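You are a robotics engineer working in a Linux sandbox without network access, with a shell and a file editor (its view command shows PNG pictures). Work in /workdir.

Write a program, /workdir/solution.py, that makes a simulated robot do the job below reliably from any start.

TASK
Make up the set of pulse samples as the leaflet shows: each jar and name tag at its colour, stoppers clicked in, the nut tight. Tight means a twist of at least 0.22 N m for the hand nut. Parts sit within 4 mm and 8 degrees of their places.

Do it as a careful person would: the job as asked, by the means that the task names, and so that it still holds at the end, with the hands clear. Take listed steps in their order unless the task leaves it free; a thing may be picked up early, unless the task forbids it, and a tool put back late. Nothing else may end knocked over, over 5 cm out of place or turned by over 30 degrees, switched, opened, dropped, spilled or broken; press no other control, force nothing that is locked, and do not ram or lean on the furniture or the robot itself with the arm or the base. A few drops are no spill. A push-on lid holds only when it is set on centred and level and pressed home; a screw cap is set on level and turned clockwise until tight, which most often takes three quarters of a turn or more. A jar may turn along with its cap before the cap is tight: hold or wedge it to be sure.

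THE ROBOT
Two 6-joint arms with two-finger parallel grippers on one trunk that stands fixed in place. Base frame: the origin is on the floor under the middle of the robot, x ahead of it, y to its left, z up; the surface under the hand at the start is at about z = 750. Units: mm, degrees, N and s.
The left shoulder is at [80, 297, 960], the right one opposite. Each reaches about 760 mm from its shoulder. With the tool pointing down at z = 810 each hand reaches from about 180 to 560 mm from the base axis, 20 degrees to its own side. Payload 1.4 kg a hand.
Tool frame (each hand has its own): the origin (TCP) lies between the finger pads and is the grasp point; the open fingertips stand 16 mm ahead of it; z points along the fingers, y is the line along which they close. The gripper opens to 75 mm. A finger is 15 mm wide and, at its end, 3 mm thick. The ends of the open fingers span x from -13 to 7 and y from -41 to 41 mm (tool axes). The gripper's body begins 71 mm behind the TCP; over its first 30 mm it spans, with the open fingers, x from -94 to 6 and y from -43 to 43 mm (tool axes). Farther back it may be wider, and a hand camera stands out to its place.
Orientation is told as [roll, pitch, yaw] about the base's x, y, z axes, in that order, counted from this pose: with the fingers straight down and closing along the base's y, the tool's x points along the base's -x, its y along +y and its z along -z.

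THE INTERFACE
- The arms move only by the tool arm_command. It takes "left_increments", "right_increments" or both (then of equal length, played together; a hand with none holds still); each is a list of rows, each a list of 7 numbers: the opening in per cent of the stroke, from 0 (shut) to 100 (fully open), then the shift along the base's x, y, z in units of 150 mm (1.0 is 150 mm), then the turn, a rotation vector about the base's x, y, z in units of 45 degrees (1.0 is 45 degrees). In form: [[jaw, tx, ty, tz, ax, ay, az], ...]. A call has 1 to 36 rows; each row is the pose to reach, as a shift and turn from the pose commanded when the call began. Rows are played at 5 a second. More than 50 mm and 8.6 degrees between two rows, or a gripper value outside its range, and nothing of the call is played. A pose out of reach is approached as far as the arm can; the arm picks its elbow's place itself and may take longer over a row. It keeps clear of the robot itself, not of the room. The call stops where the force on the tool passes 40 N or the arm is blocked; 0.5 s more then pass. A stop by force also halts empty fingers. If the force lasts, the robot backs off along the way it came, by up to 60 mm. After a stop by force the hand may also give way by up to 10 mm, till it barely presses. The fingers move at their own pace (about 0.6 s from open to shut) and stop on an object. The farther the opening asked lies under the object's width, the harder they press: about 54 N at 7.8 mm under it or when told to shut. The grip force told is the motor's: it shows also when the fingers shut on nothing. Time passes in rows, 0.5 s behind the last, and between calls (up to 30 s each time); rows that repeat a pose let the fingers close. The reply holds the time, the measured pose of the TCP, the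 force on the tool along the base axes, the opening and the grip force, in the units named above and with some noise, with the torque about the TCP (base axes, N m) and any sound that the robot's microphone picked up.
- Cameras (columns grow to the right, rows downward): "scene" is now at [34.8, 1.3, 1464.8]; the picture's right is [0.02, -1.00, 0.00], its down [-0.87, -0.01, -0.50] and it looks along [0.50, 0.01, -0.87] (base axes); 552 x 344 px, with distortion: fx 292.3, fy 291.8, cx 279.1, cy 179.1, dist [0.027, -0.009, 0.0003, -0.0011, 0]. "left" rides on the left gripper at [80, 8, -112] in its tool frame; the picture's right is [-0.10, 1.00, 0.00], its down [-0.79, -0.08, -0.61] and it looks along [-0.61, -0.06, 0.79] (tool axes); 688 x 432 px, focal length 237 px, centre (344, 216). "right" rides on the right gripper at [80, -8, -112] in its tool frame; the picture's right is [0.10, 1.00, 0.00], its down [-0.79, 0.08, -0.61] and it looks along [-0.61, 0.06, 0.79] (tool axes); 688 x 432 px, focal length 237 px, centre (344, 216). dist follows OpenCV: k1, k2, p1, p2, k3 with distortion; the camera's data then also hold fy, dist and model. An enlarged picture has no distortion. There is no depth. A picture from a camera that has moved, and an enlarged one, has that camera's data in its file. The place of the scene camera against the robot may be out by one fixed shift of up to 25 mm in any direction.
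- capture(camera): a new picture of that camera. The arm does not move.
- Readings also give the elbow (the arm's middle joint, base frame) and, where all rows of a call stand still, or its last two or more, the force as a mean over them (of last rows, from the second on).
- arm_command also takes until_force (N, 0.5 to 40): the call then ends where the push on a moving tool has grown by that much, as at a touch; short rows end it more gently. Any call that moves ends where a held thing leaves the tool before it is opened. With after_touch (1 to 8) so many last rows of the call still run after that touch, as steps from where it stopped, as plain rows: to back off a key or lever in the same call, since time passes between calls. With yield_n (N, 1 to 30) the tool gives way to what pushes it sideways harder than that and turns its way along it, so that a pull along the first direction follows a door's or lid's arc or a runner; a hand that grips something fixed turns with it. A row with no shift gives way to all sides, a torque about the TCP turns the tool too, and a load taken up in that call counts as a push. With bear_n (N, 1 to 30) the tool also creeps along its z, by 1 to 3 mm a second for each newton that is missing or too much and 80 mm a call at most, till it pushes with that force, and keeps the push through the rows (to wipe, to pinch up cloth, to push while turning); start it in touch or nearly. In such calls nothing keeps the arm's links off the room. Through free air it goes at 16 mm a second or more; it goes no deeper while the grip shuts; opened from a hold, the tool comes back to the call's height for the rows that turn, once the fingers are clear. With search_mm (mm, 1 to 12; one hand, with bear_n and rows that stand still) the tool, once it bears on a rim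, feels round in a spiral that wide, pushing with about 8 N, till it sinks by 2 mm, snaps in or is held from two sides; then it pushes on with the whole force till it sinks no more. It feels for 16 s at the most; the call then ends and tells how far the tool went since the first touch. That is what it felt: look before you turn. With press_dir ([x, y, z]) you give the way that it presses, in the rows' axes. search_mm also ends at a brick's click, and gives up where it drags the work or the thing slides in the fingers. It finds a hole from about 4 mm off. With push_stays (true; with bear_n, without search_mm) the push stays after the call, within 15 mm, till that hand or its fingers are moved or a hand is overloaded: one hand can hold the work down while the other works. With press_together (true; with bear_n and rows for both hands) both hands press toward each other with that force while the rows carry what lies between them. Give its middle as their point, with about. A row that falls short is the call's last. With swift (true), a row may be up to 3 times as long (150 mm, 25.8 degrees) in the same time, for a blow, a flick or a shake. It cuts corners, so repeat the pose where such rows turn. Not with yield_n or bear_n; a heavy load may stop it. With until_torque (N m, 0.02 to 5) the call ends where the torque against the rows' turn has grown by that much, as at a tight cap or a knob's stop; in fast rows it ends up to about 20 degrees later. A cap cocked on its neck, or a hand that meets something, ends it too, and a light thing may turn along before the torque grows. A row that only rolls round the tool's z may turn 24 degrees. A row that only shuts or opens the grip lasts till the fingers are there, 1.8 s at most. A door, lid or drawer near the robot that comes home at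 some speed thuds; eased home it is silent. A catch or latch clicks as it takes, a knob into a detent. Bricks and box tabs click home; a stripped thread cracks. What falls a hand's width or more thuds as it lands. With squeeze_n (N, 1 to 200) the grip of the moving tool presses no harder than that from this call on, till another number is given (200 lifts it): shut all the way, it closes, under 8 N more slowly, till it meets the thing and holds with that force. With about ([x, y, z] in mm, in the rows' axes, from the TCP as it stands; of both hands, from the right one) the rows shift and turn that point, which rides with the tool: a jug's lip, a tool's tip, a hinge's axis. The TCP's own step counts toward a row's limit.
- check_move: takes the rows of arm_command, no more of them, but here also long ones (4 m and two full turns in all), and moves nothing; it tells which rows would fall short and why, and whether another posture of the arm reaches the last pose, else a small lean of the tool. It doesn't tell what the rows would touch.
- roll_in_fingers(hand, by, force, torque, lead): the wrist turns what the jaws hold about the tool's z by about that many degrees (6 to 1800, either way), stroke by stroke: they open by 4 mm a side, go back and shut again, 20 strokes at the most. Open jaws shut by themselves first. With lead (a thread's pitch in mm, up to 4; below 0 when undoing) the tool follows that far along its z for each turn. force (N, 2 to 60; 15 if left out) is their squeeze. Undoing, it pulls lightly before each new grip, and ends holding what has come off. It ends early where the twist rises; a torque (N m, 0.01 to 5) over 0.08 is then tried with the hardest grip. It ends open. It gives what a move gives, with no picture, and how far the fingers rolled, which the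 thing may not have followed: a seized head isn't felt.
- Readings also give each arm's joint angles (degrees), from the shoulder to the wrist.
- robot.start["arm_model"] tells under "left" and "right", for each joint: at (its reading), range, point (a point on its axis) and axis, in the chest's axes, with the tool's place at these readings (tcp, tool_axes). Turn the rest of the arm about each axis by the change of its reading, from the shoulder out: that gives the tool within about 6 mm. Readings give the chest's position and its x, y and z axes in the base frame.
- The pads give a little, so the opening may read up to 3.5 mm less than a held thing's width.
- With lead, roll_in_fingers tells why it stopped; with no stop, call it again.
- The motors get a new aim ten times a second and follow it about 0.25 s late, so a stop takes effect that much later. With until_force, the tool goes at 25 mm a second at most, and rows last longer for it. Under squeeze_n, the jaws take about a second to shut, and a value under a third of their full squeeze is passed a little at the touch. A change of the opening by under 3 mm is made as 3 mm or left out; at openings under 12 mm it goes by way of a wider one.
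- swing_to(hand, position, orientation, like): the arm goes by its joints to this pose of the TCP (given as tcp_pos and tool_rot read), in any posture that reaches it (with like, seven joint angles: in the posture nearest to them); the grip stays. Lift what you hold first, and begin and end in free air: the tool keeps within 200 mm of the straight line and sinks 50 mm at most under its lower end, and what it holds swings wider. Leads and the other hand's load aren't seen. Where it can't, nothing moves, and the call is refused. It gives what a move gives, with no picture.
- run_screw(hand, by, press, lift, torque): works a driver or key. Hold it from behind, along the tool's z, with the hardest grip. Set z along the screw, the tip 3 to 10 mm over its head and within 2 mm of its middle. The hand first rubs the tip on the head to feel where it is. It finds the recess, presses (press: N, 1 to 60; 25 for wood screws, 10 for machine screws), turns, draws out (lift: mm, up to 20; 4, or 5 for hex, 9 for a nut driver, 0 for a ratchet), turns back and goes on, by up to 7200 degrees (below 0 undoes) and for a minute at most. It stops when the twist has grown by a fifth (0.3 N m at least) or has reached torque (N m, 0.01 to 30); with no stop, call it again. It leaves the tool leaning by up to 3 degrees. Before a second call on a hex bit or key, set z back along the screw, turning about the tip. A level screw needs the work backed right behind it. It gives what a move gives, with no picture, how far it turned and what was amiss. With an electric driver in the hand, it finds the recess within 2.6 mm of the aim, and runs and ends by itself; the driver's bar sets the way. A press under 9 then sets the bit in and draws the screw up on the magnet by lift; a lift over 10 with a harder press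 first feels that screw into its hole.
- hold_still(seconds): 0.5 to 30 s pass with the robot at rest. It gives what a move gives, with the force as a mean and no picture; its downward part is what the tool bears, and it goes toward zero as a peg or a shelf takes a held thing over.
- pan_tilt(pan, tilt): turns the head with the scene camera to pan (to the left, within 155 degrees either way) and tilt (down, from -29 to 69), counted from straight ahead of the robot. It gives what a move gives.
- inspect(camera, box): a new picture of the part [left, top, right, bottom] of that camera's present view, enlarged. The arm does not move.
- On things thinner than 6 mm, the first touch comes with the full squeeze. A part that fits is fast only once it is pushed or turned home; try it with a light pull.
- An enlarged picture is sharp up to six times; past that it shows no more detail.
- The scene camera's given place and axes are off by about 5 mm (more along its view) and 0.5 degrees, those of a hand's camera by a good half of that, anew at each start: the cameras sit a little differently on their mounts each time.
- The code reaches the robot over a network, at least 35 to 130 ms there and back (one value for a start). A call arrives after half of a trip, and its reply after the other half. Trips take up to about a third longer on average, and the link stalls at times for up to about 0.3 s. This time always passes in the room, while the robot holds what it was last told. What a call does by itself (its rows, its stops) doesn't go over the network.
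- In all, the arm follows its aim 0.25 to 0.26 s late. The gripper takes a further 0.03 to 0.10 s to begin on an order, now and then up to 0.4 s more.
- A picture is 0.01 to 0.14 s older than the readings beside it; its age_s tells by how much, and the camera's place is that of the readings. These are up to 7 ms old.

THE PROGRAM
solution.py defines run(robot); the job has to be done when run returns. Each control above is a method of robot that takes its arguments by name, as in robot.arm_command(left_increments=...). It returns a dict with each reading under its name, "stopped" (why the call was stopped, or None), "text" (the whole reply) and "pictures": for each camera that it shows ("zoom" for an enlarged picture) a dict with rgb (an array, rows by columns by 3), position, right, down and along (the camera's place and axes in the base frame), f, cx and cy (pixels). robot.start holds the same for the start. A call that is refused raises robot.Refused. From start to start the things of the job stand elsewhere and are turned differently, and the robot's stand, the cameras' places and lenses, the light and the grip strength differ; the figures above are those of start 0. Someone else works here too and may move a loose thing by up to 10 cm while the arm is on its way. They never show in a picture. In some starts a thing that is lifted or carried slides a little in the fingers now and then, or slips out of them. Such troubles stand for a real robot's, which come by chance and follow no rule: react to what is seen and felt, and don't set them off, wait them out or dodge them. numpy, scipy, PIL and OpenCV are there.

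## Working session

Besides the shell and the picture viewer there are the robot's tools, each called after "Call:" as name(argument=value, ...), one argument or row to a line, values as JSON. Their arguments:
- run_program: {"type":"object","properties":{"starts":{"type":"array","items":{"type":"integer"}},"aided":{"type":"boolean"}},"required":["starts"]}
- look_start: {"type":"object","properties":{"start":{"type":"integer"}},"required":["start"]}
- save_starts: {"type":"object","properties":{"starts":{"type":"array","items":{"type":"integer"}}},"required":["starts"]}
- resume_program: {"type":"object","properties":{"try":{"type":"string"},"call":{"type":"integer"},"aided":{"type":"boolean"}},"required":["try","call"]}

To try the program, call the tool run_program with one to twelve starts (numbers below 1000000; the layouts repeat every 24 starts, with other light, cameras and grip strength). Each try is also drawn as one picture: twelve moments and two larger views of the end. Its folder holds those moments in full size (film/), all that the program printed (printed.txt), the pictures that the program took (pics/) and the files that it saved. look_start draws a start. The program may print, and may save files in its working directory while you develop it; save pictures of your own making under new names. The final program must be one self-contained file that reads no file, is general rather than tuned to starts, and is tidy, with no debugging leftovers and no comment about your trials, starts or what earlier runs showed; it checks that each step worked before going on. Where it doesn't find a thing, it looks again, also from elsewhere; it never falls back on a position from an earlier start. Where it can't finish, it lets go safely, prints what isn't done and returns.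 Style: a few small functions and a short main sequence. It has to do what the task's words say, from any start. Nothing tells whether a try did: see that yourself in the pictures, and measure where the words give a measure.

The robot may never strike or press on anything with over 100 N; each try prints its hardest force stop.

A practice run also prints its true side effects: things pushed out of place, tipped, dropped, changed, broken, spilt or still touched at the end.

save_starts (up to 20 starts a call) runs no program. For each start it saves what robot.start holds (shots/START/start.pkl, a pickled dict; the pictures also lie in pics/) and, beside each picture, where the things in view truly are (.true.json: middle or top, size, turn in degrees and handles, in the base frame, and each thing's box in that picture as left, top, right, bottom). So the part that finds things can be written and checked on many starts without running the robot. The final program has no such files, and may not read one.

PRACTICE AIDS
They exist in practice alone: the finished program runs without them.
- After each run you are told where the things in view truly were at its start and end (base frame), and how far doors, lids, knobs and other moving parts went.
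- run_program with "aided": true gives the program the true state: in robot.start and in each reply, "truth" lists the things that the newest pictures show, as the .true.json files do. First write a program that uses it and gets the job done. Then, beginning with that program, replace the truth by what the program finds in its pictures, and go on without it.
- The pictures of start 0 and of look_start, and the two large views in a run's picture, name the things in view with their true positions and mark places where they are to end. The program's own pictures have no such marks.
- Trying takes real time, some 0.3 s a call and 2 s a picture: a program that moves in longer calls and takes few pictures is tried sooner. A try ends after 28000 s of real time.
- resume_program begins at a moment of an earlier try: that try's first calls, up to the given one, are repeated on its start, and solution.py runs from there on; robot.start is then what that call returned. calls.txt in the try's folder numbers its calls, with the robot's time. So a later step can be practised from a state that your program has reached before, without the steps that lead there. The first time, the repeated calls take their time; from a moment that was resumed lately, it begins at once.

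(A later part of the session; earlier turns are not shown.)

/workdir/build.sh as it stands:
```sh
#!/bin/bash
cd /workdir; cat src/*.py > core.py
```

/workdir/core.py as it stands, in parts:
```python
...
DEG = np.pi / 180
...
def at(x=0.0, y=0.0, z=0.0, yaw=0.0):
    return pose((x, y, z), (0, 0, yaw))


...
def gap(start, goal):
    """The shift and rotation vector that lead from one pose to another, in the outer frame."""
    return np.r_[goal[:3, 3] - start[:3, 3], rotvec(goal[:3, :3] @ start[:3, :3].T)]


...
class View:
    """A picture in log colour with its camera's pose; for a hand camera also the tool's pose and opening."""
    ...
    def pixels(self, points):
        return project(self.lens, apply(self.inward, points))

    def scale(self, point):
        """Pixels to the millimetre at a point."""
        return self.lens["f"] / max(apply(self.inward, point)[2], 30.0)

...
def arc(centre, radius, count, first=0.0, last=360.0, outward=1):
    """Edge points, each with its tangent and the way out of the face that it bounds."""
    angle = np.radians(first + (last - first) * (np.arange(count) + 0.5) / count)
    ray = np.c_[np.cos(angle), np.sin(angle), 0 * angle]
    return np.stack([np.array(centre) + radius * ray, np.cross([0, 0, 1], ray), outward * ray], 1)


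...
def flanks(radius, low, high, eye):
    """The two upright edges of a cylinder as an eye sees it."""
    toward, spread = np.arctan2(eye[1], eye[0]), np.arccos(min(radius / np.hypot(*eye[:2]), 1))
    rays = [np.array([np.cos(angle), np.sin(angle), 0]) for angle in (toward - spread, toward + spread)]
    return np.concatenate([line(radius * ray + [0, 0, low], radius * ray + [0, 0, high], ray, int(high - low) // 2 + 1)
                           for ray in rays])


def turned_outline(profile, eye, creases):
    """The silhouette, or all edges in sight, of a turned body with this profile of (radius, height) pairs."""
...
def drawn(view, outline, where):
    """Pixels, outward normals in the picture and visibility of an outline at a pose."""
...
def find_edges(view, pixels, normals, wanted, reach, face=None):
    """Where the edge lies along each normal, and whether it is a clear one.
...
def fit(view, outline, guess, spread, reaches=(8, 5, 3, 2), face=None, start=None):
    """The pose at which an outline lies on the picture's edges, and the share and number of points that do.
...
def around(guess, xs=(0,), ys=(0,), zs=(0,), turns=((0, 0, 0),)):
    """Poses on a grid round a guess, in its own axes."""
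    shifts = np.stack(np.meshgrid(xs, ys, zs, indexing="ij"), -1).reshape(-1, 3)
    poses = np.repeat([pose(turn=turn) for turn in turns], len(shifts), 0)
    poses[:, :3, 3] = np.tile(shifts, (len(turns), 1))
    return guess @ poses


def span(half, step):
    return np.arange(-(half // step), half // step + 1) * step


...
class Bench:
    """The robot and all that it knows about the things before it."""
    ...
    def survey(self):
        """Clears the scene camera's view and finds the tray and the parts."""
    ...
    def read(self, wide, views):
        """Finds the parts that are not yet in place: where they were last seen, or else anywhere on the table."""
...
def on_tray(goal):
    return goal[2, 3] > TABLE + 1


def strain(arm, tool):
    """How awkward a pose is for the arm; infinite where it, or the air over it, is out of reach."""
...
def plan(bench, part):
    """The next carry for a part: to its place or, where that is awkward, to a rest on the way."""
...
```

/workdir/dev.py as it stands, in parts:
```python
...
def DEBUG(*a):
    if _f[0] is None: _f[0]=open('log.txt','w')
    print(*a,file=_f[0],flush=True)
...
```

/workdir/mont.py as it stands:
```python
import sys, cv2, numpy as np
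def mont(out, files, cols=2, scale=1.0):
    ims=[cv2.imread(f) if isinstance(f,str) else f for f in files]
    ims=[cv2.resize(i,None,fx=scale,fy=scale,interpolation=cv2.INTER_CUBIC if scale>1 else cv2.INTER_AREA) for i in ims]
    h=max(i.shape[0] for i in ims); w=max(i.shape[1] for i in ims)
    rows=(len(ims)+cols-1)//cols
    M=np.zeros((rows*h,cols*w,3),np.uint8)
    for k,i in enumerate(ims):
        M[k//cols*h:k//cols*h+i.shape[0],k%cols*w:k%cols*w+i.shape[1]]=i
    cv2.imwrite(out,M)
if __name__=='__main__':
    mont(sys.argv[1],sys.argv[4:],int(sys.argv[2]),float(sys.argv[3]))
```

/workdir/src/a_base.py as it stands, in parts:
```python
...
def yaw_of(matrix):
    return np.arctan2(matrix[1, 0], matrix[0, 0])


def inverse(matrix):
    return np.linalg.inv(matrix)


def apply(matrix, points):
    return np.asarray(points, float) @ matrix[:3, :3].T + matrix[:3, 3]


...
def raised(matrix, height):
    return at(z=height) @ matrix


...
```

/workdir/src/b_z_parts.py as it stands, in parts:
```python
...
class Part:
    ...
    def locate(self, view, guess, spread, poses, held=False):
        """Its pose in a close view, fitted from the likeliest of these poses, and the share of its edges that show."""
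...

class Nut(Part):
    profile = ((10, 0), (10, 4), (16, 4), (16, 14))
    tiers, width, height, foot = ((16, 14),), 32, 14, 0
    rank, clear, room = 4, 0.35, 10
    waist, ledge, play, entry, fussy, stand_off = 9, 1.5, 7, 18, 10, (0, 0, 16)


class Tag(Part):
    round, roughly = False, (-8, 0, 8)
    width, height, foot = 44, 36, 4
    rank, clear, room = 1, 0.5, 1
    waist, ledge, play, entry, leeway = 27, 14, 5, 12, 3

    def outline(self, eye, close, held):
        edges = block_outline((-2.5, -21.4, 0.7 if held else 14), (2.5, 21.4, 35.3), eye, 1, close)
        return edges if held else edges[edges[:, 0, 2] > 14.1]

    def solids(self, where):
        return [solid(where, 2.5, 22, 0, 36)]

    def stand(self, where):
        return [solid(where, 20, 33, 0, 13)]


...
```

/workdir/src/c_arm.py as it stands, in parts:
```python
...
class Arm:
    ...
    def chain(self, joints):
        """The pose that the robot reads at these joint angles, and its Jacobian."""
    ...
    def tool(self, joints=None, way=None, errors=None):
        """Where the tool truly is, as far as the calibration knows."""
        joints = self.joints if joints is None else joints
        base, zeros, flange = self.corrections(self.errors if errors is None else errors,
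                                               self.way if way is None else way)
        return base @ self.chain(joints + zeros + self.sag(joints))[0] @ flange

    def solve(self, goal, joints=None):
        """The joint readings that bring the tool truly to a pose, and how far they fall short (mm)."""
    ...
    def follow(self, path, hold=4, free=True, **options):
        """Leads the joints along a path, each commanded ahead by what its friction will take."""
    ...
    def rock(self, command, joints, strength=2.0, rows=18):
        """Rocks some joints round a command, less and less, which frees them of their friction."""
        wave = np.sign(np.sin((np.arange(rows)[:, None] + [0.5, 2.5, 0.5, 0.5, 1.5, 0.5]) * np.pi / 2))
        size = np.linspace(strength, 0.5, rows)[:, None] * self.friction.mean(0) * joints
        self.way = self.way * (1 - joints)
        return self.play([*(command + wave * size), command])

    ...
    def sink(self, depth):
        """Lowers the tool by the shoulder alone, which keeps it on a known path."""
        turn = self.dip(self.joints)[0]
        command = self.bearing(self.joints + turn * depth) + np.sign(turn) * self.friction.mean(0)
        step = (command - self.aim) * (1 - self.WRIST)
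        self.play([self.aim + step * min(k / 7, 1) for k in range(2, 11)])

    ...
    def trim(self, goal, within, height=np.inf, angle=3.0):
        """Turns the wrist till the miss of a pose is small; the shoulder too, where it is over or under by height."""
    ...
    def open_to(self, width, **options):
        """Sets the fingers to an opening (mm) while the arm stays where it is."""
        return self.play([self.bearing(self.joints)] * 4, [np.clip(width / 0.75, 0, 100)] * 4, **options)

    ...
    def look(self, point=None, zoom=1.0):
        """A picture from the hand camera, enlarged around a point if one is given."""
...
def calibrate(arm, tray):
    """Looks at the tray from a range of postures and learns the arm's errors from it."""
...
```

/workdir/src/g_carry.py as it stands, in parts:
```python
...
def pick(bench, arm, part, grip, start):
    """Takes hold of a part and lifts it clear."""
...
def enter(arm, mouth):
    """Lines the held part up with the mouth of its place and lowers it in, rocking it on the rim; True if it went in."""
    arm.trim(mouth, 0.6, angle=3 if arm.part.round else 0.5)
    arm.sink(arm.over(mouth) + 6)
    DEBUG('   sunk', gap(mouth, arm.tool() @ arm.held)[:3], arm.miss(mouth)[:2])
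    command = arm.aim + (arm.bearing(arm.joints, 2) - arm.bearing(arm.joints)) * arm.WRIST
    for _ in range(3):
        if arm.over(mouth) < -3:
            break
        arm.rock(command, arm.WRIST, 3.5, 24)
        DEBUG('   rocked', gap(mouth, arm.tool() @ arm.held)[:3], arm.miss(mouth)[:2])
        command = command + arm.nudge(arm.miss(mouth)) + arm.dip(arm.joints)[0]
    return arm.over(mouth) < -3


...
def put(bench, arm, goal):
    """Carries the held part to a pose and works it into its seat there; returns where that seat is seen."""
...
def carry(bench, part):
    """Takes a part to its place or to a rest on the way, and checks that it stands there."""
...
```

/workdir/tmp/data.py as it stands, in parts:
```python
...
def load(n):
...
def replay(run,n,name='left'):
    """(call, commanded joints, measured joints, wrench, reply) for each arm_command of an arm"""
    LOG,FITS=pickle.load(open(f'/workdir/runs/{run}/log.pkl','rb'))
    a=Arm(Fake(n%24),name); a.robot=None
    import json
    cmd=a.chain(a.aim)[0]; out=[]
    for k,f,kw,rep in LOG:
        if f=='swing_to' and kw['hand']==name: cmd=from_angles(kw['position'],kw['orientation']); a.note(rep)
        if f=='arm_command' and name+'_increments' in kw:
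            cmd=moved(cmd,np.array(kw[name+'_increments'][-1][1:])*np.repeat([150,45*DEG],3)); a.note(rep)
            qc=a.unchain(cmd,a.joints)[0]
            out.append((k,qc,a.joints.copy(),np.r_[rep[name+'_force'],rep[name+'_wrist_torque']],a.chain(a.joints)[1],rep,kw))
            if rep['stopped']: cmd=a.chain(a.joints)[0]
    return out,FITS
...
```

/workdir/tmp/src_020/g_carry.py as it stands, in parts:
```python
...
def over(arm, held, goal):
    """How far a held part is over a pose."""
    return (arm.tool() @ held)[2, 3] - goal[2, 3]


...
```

View /workdir/tmp/m.png

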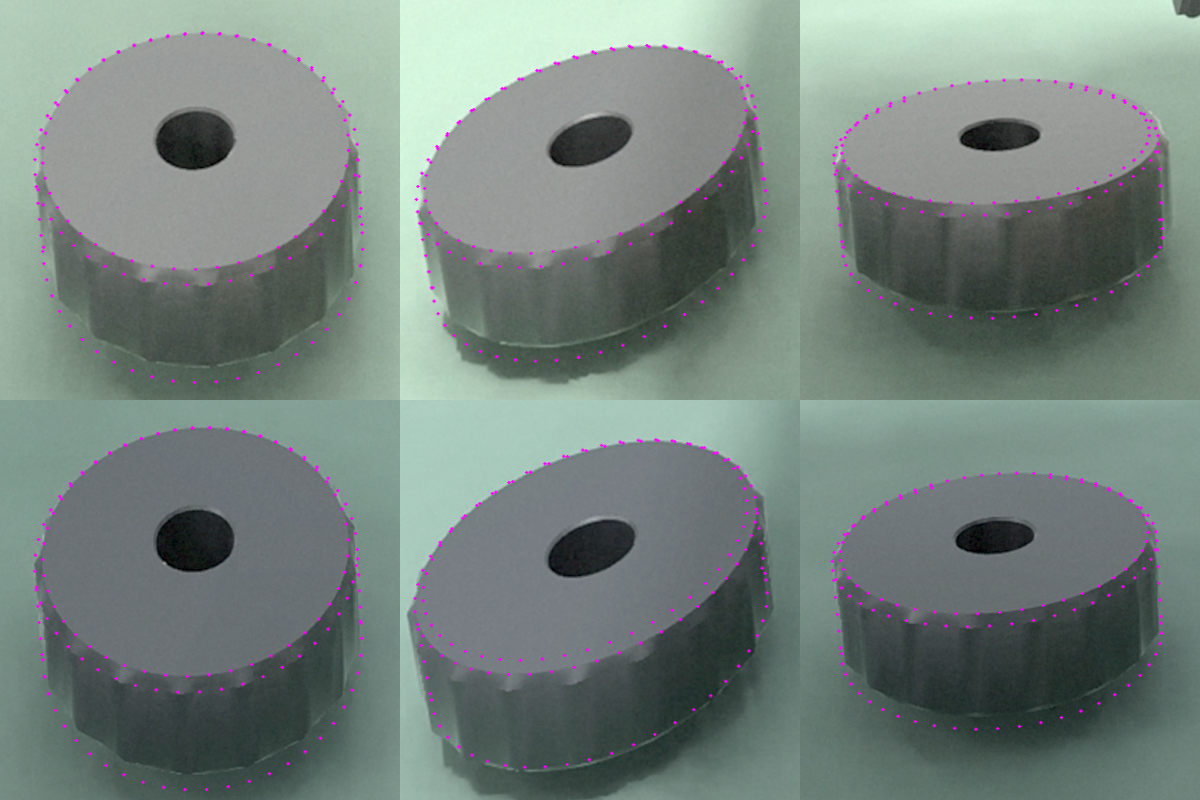

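```bash
cd /workdir/tmp && cat > nutdim2.py <<'EOF'
from data import *
S={n:[View(l,c,bal,t,o) for l,c,t,o,bal,p in pickle.load(open(f'/workdir/runs/022_start{n}/nut.pkl','rb'))][:5] for n in (2,3,5,6)}
C={2:(574.2,284.9),3:(582.8,291.9),5:(571.2,250.9),6:(699.2,301)}
for n,V in S.items():
    A=np.zeros((3,3)); b=np.zeros(3); rays=[]
    for v in V:
        c=v.pixels(np.r_[C[n],765.5]); s=v.scale(np.r_[C[n],765.]); g=v.image.mean(-1); Y,X=np.indices(g.shape); near=np.hypot(X-c[0],Y-c[1])<8*s
        lo,hi=np.percentile(g[near],[3,60]); m=near&(g<(lo+hi)/2); k,lab=cv2.connectedComponents(m.astype(np.uint8)); m=lab==np.bincount(lab[m]).argmax()
        u=np.array([(X[m].mean()+.5-v.lens['cx'])/v.lens['f'],(Y[m].mean()+.5-v.lens['cy'])/v.lens['f'],1]); r=v.camera[:3,:3]@u/np.linalg.norm(u)
        M=np.eye(3)-np.outer(r,r); A+=M; b+=M@v.eye; rays.append((v.eye,M))
    c=np.linalg.solve(A,b); print(n,c,[np.linalg.norm(M@(c-e)).round(2) for e,M in rays])
    for v,(e,M) in zip(V,rays):
        cc=c-M@(c-e); w=at(*cc); o=[]
        for r0,z0,a0,a1 in ((4,0,0,360),(16.5,0,0,360)):
            ol=arc((0,0,0),r0,60); ww,s,_=fit(v,ol,w,(.2,.2,.2,.1,.1,.01),(8,5))
            px,nm,seen=drawn(v,ol,ww); off,cl=find_edges(v,px,nm,ol[:,3:],8); pull=((v.pixels(apply(ww,ol[:,0]+ol[:,2]*.1))-px)*nm).sum(1)*10
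            o.append(r0+np.median((off/pull)[cl]))
        eye=v.eye-cc; t=np.degrees(np.arctan2(eye[1],eye[0])); ol=arc((0,0,-11),17.4,40,t-60,t+60); ol[:,2]=(0,0,-1)
        px,nm,seen=drawn(v,ol,w); off,cl=find_edges(v,px,nm,ol[:,3:],12); pull=((v.pixels(apply(w,ol[:,0]+ol[:,2]*.1))-px)*nm).sum(1)*10
        ol2=flanks(17.4,-8,-2,eye); px,nm,seen=drawn(v,ol2,w); of2,c2=find_edges(v,px,nm,ol2[:,3:],8)
        print('   bore,top',np.array(o),'depth',(11+np.median((off/pull)[cl])).round(2),'flank',(17.4+np.median(of2)/v.scale(cc)).round(2))
EOF
python3 nutdim2.py
```

```text
2 [571.84 284.73 765.96] [np.float64(0.99), np.float64(0.14), np.float64(0.43), np.float64(0.23), np.float64(1.24)]
   bore,top [ 4.2 16.6] depth 9.6 flank 17.59
   bore,top [ 4.14 16.61] depth 10.08 flank 17.62
   bore,top [ 4.13 16.62] depth 9.99 flank 17.66
   bore,top [ 4.23 16.62] depth 10.15 flank 17.64
   bore,top [ 4.18 16.54] depth 10.08 flank 17.57
3 [583.85 291.97 764.56] [np.float64(0.58), np.float64(0.29), np.float64(0.24), np.float64(0.42), np.float64(0.31)]
   bore,top [ 4.18 16.73] depth 9.92 flank 17.71
   bore,top [ 4.2  16.76] depth 10.28 flank 17.8
   bore,top [ 4.21 16.74] depth 10.3 flank 17.79
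   bore,top [ 4.18 16.75] depth 10.27 flank 17.79
   bore,top [ 4.13 16.67] depth 10.47 flank 17.68
5 [571.52 249.27 763.83] [np.float64(4.58), np.float64(1.04), np.float64(1.79), np.float64(2.72), np.float64(2.08)]
   bore,top [ 3.47 16.38] depth 10.17 flank 15.84
   bore,top [ 3.87 16.55] depth 10.67 flank 16.87
   bore,top [ 4.12 16.78] depth 10.25 flank 17.67
   bore,top [ 4.36 16.31] depth 8.53 flank 17.7
   bore,top [ 5.13 16.33] depth 10.74 flank 17.22
6 [696.95 301.32 766.28] [np.float64(0.98), np.float64(0.76), np.float64(0.88), np.float64(0.44), np.float64(0.81)]
   bore,top [ 4.29 16.62] depth 9.66 flank 17.29
   bore,top [ 4.18 16.63] depth 9.97 flank 17.48
   bore,top [ 4.18 16.6 ] depth 9.97 flank 17.19
   bore,top [ 4.2  16.66] depth 10.08 flank 17.3
   bore,top [ 4.12 16.56] depth 9.87 flank 17.34
```

```bash
cd /workdir && python3 - <<'EOF'
def sub(f,a,b,n=1):
    s=open(f).read(); assert s.count(a)>=1,(f,a); open(f,'w').write(s.replace(a,b) if n==0 else s.replace(a,b,n))
def cut(f,a,b,new):
    s=open(f).read(); i=s.index(a); j=s.index(b,i); open(f,'w').write(s[:i]+new+s[j:])
P='src/b_z_parts.py'
cut(P,'class Nut','class Tag','''class Nut(Part):
    profile = ((9, 0), (9, 5.6), (17.4, 5.6), (17.4, 14.6), (16.6, 15.7))
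    tiers, width, height, foot = ((17.5, 16),), 35, 16, 0
    rank, clear, room = 4, 0.35, 10
    waist, ledge, play, entry, fussy = 10.5, 1.5, 7, 18, 10

    def outline(self, eye, close, held):
        edges = turned_outline(self.profile, eye, close)
        if not close:
            return edges
        return np.concatenate([edges[edges[:, 0, 2] != 14.6], arc((0, 0, 15.7), 4.2, 36, outward=-1)])


''')
G='src/g_carry.py'
sub(G,"    arm.sink(arm.over(mouth) + 6)\n","    depth = max(3, arm.part.entry / 6)\n    arm.sink(arm.over(mouth) + 2 * depth)\n")
sub(G,"arm.over(mouth) < -3","arm.over(mouth) < -depth",0)
EOF
./build.sh
cat > solution.py <<'EOF'
import sys,os; sys.path.insert(0,'/workdir')
from dev import *
def sweep(arm, grip, where):
    middle = arm.heading(where[:3, 3])
    return [middle + turn * DEG for turn in range(90, -91, -10) if strain(arm, at(*where[:3, 3], middle + turn * DEG) @ grip) < 9]
def wind(arm, grip, centre, first, last, step, lead=0, **options):
    path, joints = [], arm.joints
    for heading in np.linspace(first, last, int(abs(last - first) / (step * DEG)) + 2)[1:]:
        joints = arm.solve(at(*centre[:2], centre[2] + lead * (heading - first) / (2 * np.pi), heading) @ grip, joints)[0]
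        path.append(joints)
    return arm.follow(path, **options)
def state(arm,grip,axis,txt,rep=None):
    w=arm.tool()@inverse(grip); lag=gap(arm.chain(arm.joints)[0],arm.chain(arm.aim)[0])
    DEBUG('RES',txt,gap(axis,w)[:3],'yaw %.1f'%(yaw_of(w)/DEG),'tilt',w[:2,2]/DEG,'lag',lag[3:]/DEG,'w',arm.width,
          *( [rep[arm.name+'_force'],rep[arm.name+'_wrist_torque'],rep['stopped'],rep.get('heard')] if rep else []))
@guarded
def run(robot):
    n=int(os.getcwd().split('start')[-1])
    b=Bench(robot); b.survey(); L,R=b.arms
    calibrate(L,b.tray)
    if plan(b,b.bar)[0] is R or b.tray[1,3]<0: calibrate(R,b.tray)
    carry(b,b.bar)
    p=b.nut
    for k in range(2):
        arm,grip,start,goal=plan(b,p)
        if on_tray(goal): break
        carry(b,p)
    DEBUG('nut',arm.name,'tilt',round(np.degrees(np.arccos(-grip[2,2]))))
    pick(b,arm,p,grip,start)
    hs=sweep(arm,grip,raised(goal,18)); goal=at(*goal[:3,3],hs[0])
    aim=put(b,arm,goal)
    mouth=raised(aim,18)
    arm.trim(mouth,0.6); g=inverse(arm.held); state(arm,g,aim,'hover')
    arm.sink(arm.over(mouth)+6); state(arm,g,aim,'sunk')
    if n%2: arm.rock(arm.aim,arm.WRIST,3,20); state(arm,g,aim,'rocked')
    arm.look(aim[:3,3],3)
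    z=mouth[2,3]
    rep=wind(arm,g,[*aim[:2,3],z-4],hs[0],hs[-1],7,1.25,free=False,until_torque=0.3); state(arm,g,aim,'first',rep)
    arm.part=None; arm.held=np.eye(4); grip=p.grip(15)
    for k in range(6):
        arm.open_to(47)
        seen,share=p.locate(arm.look(apply(aim,(0,0,z-aim[2,3]+7)),2.8),at(*aim[:2,3],z),(0.3,0.3,5,2,2,0.01),around(at(*aim[:2,3],z),zs=span(6,1)))
        z=seen[2,3]; DEBUG('RES seen',gap(aim,seen)[:3],share)
        if share<0.4: break
        now=yaw_of(arm.tool()@inverse(grip))
        wind(arm,grip,[*aim[:2,3],z+1],now,hs[0],8); state(arm,grip,aim,'back')
        rep=arm.open_to(0,squeeze_n=12); state(arm,grip,aim,'shut',rep)
        rep=wind(arm,grip,[*aim[:2,3],z+1],hs[0],hs[-1],8,1.25,free=False,until_torque=0.25); state(arm,grip,aim,'turn',rep)
        if rep['stopped']: break
    arm.open_to(47); arm.look(aim[:3,3],3)
    a=arm.robot; arm.robot=None
    for x in b.arms: x.robot=None; x.sightings=[]
    b.robot=None; b.head.robot=None
    pickle.dump((b,aim,z,hs,arm.name),open('state.pkl','wb'))
EOF
```

```text
(no output)
```

Call:
run_program(
  starts=[2,3,4,5],
)

```text
start 2: the program ran to its end; ended at 143 s after 69 calls; force stops 0; side effects: none; picture: runs/023_start2/film.png
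truly, at the start (base frame, mm): black sample jar middle [486.0, 386.0, 781.0], turned -95.0 degrees; black name tag middle [545.0, 86.0, 772.0], turned -90.0 degrees; red sample jar middle [344.0, 157.0, 781.0], turned -127.0 degrees; red name tag middle [559.0, -167.0, 772.0], turned -84.0 degrees; green sample jar middle [408.0, 316.0, 781.0], turned -152.0 degrees; green name tag middle [545.0, 152.0, 772.0], turned -90.0 degrees; yellow sample jar middle [415.0, 392.0, 781.0], turned 156.0 degrees; yellow name tag middle [545.0, 218.0, 772.0], turned -90.0 degrees; white sample jar middle [312.0, 387.0, 781.0], turned 34.0 degrees; white name tag middle [546.0, -35.0, 772.0], turned -84.0 degrees; orange sample jar middle [514.0, 455.0, 781.0], turned -160.0 degrees; orange name tag middle [552.0, -101.0, 772.0], turned -84.0 degrees; keeper bar middle [629.0, 19.0, 769.0], turned -88.0 degrees; small stopper middle [360.0, -326.0, 765.0], turned 166.0 degrees; small stopper middle [314.0, -449.0, 765.0], turned 53.0 degrees; small stopper middle [385.0, -248.0, 765.0], turned 76.0 degrees
truly, at the end (base frame, mm): black sample jar middle [486.0, 386.0, 781.0], turned -95.0 degrees; black name tag middle [545.0, 86.0, 772.0], turned -90.0 degrees; red sample jar middle [344.0, 157.0, 781.0], turned -127.0 degrees; red name tag middle [559.0, -167.0, 772.0], turned -84.0 degrees; green sample jar middle [408.0, 316.0, 781.0], turned -152.0 degrees; green name tag middle [545.0, 152.0, 772.0], turned -90.0 degrees; yellow sample jar middle [415.0, 392.0, 781.0], turned 156.0 degrees; yellow name tag middle [545.0, 218.0, 772.0], turned -90.0 degrees; white sample jar middle [312.0, 387.0, 781.0], turned 34.0 degrees; white name tag middle [546.0, -35.0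, 772.0], turned -84.0 degrees; orange sample jar middle [514.0, 455.0, 781.0], turned -160.0 degrees; orange name tag middle [552.0, -101.0, 772.0], turned -84.0 degrees; keeper bar middle [460.0, 29.0, 829.0], turned -90.0 degrees; small stopper middle [360.0, -326.0, 765.0], turned 166.0 degrees; small stopper middle [314.0, -449.0, 765.0], turned 53.0 degrees; small stopper middle [385.0, -248.0, 765.0], turned 76.0 degrees
real 201s calls 69

start 3: the program ran to its end; ended at 167 s after 75 calls; force stops 0; side effects: none; picture: runs/023_start3/film.png
truly, at the start (base frame, mm): black sample jar middle [504.0, 417.0, 781.0], turned 171.0 degrees; black name tag middle [556.0, 69.0, 772.0], turned -84.0 degrees; red sample jar middle [297.0, 254.0, 781.0], turned 33.0 degrees; red name tag middle [542.0, -185.0, 772.0], turned -91.0 degrees; green sample jar middle [480.0, 343.0, 781.0], turned -167.0 degrees; green name tag middle [550.0, 135.0, 772.0], turned -84.0 degrees; yellow sample jar middle [615.0, 443.0, 781.0], turned -89.0 degrees; yellow name tag middle [543.0, 200.0, 772.0], turned -84.0 degrees; white sample jar middle [391.0, 414.0, 781.0], turned -23.0 degrees; white name tag middle [545.0, -53.0, 772.0], turned -91.0 degrees; orange sample jar middle [302.0, 422.0, 781.0], turned 147.0 degrees; orange name tag middle [544.0, -119.0, 772.0], turned -91.0 degrees; keeper bar middle [654.0, 24.0, 769.0], turned -92.0 degrees; small stopper middle [401.0, -238.0, 765.0], turned 10.0 degrees; small stopper middle [403.0, -422.0, 765.0], turned -85.0 degrees; small stopper middle [485.0, -330.0, 765.0], turned 67.0 degrees
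truly, at the end (base frame, mm): black sample jar middle [504.0, 417.0, 781.0], turned 171.0 degrees; black name tag middle [556.0, 69.0, 772.0], turned -84.0 degrees; red sample jar middle [297.0, 254.0, 781.0], turned 33.0 degrees; red name tag middle [542.0, -185.0, 772.0], turned -91.0 degrees; green sample jar middle [480.0, 343.0, 781.0], turned -167.0 degrees; green name tag middle [550.0, 135.0, 772.0], turned -84.0 degrees; yellow sample jar middle [615.0, 443.0, 781.0], turned -89.0 degrees; yellow name tag middle [543.0, 200.0, 772.0], turned -84.0 degrees; white sample jar middle [391.0, 414.0, 781.0], turned -23.0 degrees; white name tag middle [545.0, -53.0, 772.0], turned -91.0 degrees; orange sample jar middle [302.0, 422.0, 781.0], turned 147.0 degrees; orange name tag middle [544.0, -119.0, 772.0], turned -91.0 degrees; keeper bar middle [460.0, 29.0, 829.0], turned -90.0 degrees; small stopper middle [401.0, -238.0, 765.0], turned 10.0 degrees; small stopper middle [403.0, -422.0, 765.0], turned -85.0 degrees; small stopper middle [485.0, -330.0, 765.0], turned 67.0 degrees
real 224s calls 75

start 4: the program ran to its end; ended at 204 s after 90 calls; force stops 0; side effects: none; picture: runs/023_start4/film.png
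truly, at the start (base frame, mm): black sample jar middle [434.0, 487.0, 781.0], turned -80.0 degrees; black name tag middle [550.0, 173.0, 772.0], turned -93.0 degrees; red sample jar middle [354.0, 362.0, 781.0], turned 156.0 degrees; red name tag middle [539.0, -94.0, 772.0], turned -95.0 degrees; green sample jar middle [505.0, 442.0, 781.0], turned -111.0 degrees; green name tag middle [554.0, 238.0, 772.0], turned -93.0 degrees; yellow sample jar middle [604.0, 549.0, 781.0], turned 88.0 degrees; yellow name tag middle [558.0, 304.0, 772.0], turned -93.0 degrees; white sample jar middle [327.0, 476.0, 781.0], turned 150.0 degrees; white name tag middle [552.0, 37.0, 772.0], turned -95.0 degrees; orange sample jar middle [374.0, 625.0, 781.0], turned -28.0 degrees; orange name tag middle [546.0, -29.0, 772.0], turned -95.0 degrees; keeper bar middle [623.0, 123.0, 769.0], turned -91.0 degrees; small stopper middle [386.0, -229.0, 765.0], turned -88.0 degrees; small stopper middle [416.0, -361.0, 765.0], turned 112.0 degrees; small stopper middle [514.0, -231.0, 765.0], turned 157.0 degrees
truly, at the end (base frame, mm): black sample jar middle [434.0, 487.0, 781.0], turned -80.0 degrees; black name tag middle [550.0, 173.0, 772.0], turned -93.0 degrees; red sample jar middle [354.0, 362.0, 781.0], turned 156.0 degrees; red name tag middle [539.0, -94.0, 772.0], turned -95.0 degrees; green sample jar middle [505.0, 442.0, 781.0], turned -111.0 degrees; green name tag middle [554.0, 238.0, 772.0], turned -93.0 degrees; yellow sample jar middle [604.0, 549.0, 781.0], turned 88.0 degrees; yellow name tag middle [558.0, 304.0, 772.0], turned -93.0 degrees; white sample jar middle [327.0, 476.0, 781.0], turned 150.0 degrees; white name tag middle [552.0, 37.0, 772.0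], turned -95.0 degrees; orange sample jar middle [374.0, 625.0, 781.0], turned -28.0 degrees; orange name tag middle [546.0, -29.0, 772.0], turned -95.0 degrees; keeper bar middle [459.0, 130.0, 829.0], turned -90.0 degrees; small stopper middle [386.0, -229.0, 765.0], turned -88.0 degrees; small stopper middle [416.0, -361.0, 765.0], turned 112.0 degrees; small stopper middle [514.0, -231.0, 765.0], turned 157.0 degrees
real 265s calls 90

start 5: the program crashed; ended at 178 s after 84 calls; force stops 0; side effects: none; picture: runs/023_start5/film.png
truly, at the start (base frame, mm): black sample jar middle [495.0, 351.0, 781.0], turned -167.0 degrees; black name tag middle [545.0, 19.0, 772.0], turned -87.0 degrees; red sample jar middle [217.0, 179.0, 781.0], turned -129.0 degrees; red name tag middle [559.0, -224.0, 772.0], turned -87.0 degrees; green sample jar middle [494.0, 274.0, 781.0], turned -174.0 degrees; green name tag middle [542.0, 84.0, 772.0], turned -87.0 degrees; yellow sample jar middle [460.0, 473.0, 781.0], turned 62.0 degrees; yellow name tag middle [538.0, 150.0, 772.0], turned -87.0 degrees; white sample jar middle [417.0, 300.0, 781.0], turned -133.0 degrees; white name tag middle [552.0, -92.0, 772.0], turned -87.0 degrees; orange sample jar middle [279.0, 380.0, 781.0], turned -7.0 degrees; orange name tag middle [555.0, -158.0, 772.0], turned -87.0 degrees; keeper bar middle [626.0, -27.0, 769.0], turned -87.0 degrees; small stopper middle [593.0, -309.0, 765.0], turned -139.0 degrees; small stopper middle [429.0, -372.0, 765.0], turned 109.0 degrees; small stopper middle [366.0, -315.0, 765.0], turned 72.0 degrees
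truly, at the end (base frame, mm): black sample jar middle [495.0, 351.0, 781.0], turned -167.0 degrees; black name tag middle [545.0, 19.0, 772.0], turned -87.0 degrees; red sample jar middle [217.0, 179.0, 781.0], turned -129.0 degrees; red name tag middle [559.0, -224.0, 772.0], turned -87.0 degrees; green sample jar middle [494.0, 274.0, 781.0], turned -174.0 degrees; green name tag middle [542.0, 84.0, 772.0], turned -87.0 degrees; yellow sample jar middle [460.0, 473.0, 781.0], turned 62.0 degrees; yellow name tag middle [538.0, 150.0, 772.0], turned -87.0 degrees; white sample jar middle [417.0, 300.0, 781.0], turned -133.0 degrees; white name tag middle [552.0, -92.0, 772.0], turned -87.0 degrees; orange sample jar middle [279.0, 380.0, 781.0], turned -7.0 degrees; orange name tag middle [555.0, -158.0, 772.0], turned -87.0 degrees; keeper bar middle [459.0, -21.0, 829.0], turned -90.0 degrees; small stopper middle [593.0, -309.0, 765.0], turned -139.0 degrees; small stopper middle [429.0, -372.0, 765.0], turned 109.0 degrees; small stopper middle [366.0, -315.0, 765.0], turned 72.0 degrees
real 217s calls 84
Traceback (most recent call last):
  File "/workdir/dev.py", line 54, in run
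    try: job(robot)
         ~~~^^^^^^^
  File "solution.py", line 29, in run
    pick(b,arm,p,grip,start)
    ~~~~^^^^^^^^^^^^^^^^^^^^
  File "/workdir/core.py", line 1217, in pick
    start = sight(arm, part, start, 4)
  File "/workdir/core.py", line 1187, in sight
    raise Trouble(f"the {part.name} is not where it was")
core.Trouble: the hand nut is not where it was
```

```bash
cd /workdir && for n in 2 3 4 5; do echo == $n; grep -v "trim\|see hand nut" runs/023_start$n/log.txt | sed -n '/rests/,$p' | cut -c1-200; done
```

```text
== 2
   rests [ 0.16 -1.03 -1.32]
nut left tilt 15
   at grip [-0.39 -0.32  1.49]
   [58] held hand nut: 0.89 d[0.82 0.24 0.83] r[0.22 0.   0.  ]
   tray [-0.05 -1.21  0.26 -0.16  0.09 -0.04] 248
   hover error [-0.19 -3.48  2.02] [-0.21 -0.46 -0.29]
RES hover [ 0.18 -0.74 24.01] yaw 54.6 tilt [0.22 1.58] lag [-0.15 -0.32  0.03] w 34.6
RES sunk [-0.92  0.11 13.89] yaw 54.7 tilt [1.07 1.02] lag [0.88 1.23 0.08] w 34.6
RES first [0.32 1.58 8.55] yaw -124.9 tilt [-0.02 -0.44] lag [-0.54  0.86 -0.68] w 34.6 [-10.4, 6.2, -3.7] [0.13, 0.05, 0.12] None None
RES seen [ 0.53 -0.18 16.41] 0.2727272727272727
== 3
   rests [ 0.45 -1.44 -1.43]
nut left tilt 15
   at grip [-0.88  0.44  0.65]
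   [65] held hand nut: 0.80 d[ 0.33  0.42 -0.44] r[0.44 0.   0.  ]
   tray [ 0.62 -1.39  1.42 -0.16 -0.02 -0.11] 248
   hover error [ 0.8  -3.19  4.84] [-0.56 -1.05 -0.36]
RES hover [ 0.53 -0.18 20.32] yaw 57.7 tilt [0.38 1.08] lag [-0.24 -0.46 -0.17] w 34.6
RES sunk [-0.07  0.2  16.88] yaw 57.8 tilt [0.7  0.91] lag [ 1.05  1.33 -0.06] w 34.6
RES rocked [-1.05 -0.02 10.77] yaw 57.6 tilt [1.33 0.58] lag [0.71 0.7  0.1 ] w 34.6
RES first [1.66 2.28 8.52] yaw -122.1 tilt [-0.28 -0.81] lag [-0.88  1.18 -0.66] w 34.6 [-9.1, 5.9, -3.9] [0.07, -0.1, 0.09] None None
RES seen [ 0.43 -0.51 12.11] 0.34710743801652894
== 4
   rests [-1.17 -0.22 -0.89]
hand nut left tilt 40 [694.04 363.37 750.05] -> [330. 148. 750.]
   at grip [ 0.31  0.08 -0.84]
   [66] held hand nut: 0.82 d[0.49 0.3  0.47] r[ 0.24 -0.02  0.  ]
   hover error [ 4.07 -2.28  2.24] [-0.9  -0.71 -0.31]
   lowered [ 6.25 -4.32  0.04]
   rests [ 4.22 -4.77  0.5 ]
nut left tilt 15
   at grip [-1.61  0.76  1.19]
   [79] held hand nut: 0.85 d[0.98 0.16 0.68] r[ 0.17 -0.01  0.  ]
   tray [ 1.01 -0.46 -0.42 -0.06 -0.   -0.03] 209
   hover error [ 1.18 -0.26 -0.64] [ 0.06 -0.31  0.16]
RES hover [ 1.91 -0.88 28.23] yaw 68.8 tilt [-1.34  0.35] lag [-0.09 -0.37  0.05] w 34.6
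RES sunk [ 0.07 -0.25 20.85] yaw 68.8 tilt [-0.3  -0.05] lag [ 0.86  1.8  -0.12] w 34.6
RES first [ 2.66 -3.26 20.78] yaw -111.4 tilt [-0.86  0.74] lag [ 0.39  1.85 -0.12] w 34.6 [-8.1, 0.8, 1.7] [0.02, -0.08, 0.1] None None
RES seen [-0.42  0.16 17.26] 0.34710743801652894
== 5
   rests [-0.44 -1.58 -1.76]
nut left tilt 15
```

```bash
cd /workdir && python3 - <<'EOF'
import cv2,glob
from mont import mont
ims=[]
for n in (2,3,4,5):
    im=cv2.imread(f'runs/023_start{n}/fits0.png'); tiles=[im[r:r+300,c:c+300] for r in range(0,im.shape[0],300) for c in range(0,1800,300)]
    tiles=[t for t in tiles if t.max()>0][-4:]
    ims+=tiles
    for f in sorted(glob.glob(f'runs/023_start{n}/pics/*zoom.png'))[-1:]: ims.append(cv2.resize(cv2.imread(f)[:,128:560],(300,300)))
mont('tmp/m.png',ims,5,1)
EOF
grep "hand nut" runs/023_start{4,5}/log.txt | cut -c1-150
```

```text
runs/023_start4/log.txt:hand nut left tilt 40 [694.04 363.37 750.05] -> [330. 148. 750.]
runs/023_start4/log.txt:   [57] see hand nut: 0.83 d[-1.46  1.5   0.61] r[-0.02 -0.03 -0.  ]
runs/023_start4/log.txt:   [61] see hand nut: 0.84 d[ 0.39 -1.41 -0.2 ] r[ 0.02 -0.04 -0.  ]
runs/023_start4/log.txt:   [66] held hand nut: 0.82 d[0.49 0.3  0.47] r[ 0.24 -0.02  0.  ]
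runs/023_start4/log.txt:   [70] see hand nut: 0.57 d[ 6.35 -0.46  0.5 ] r[-0.03 -0.01  0.  ]
runs/023_start4/log.txt:   [72] see hand nut: 0.71 d[2.48 0.69 2.26] r[-0.06 -0.04 -0.  ]
runs/023_start4/log.txt:   [75] see hand nut: 0.72 d[ 0.77  0.16 -1.33] r[-0.02  0.05  0.  ]
runs/023_start4/log.txt:   [79] held hand nut: 0.85 d[0.98 0.16 0.68] r[ 0.17 -0.01  0.  ]
runs/023_start4/log.txt:   [88] see hand nut: 0.35 d[-0.42  0.16 -0.74] r[ 2.14  0.59 -0.  ]
runs/023_start5/log.txt:   [77] see hand nut: 0.70 d[-1.72  0.55  1.98] r[-0.   -0.03  0.  ]
runs/023_start5/log.txt:   [84] see hand nut: 0.44 d[ 0.29 -0.62 -0.1 ] r[ 0.02 -0.04  0.  ]
```

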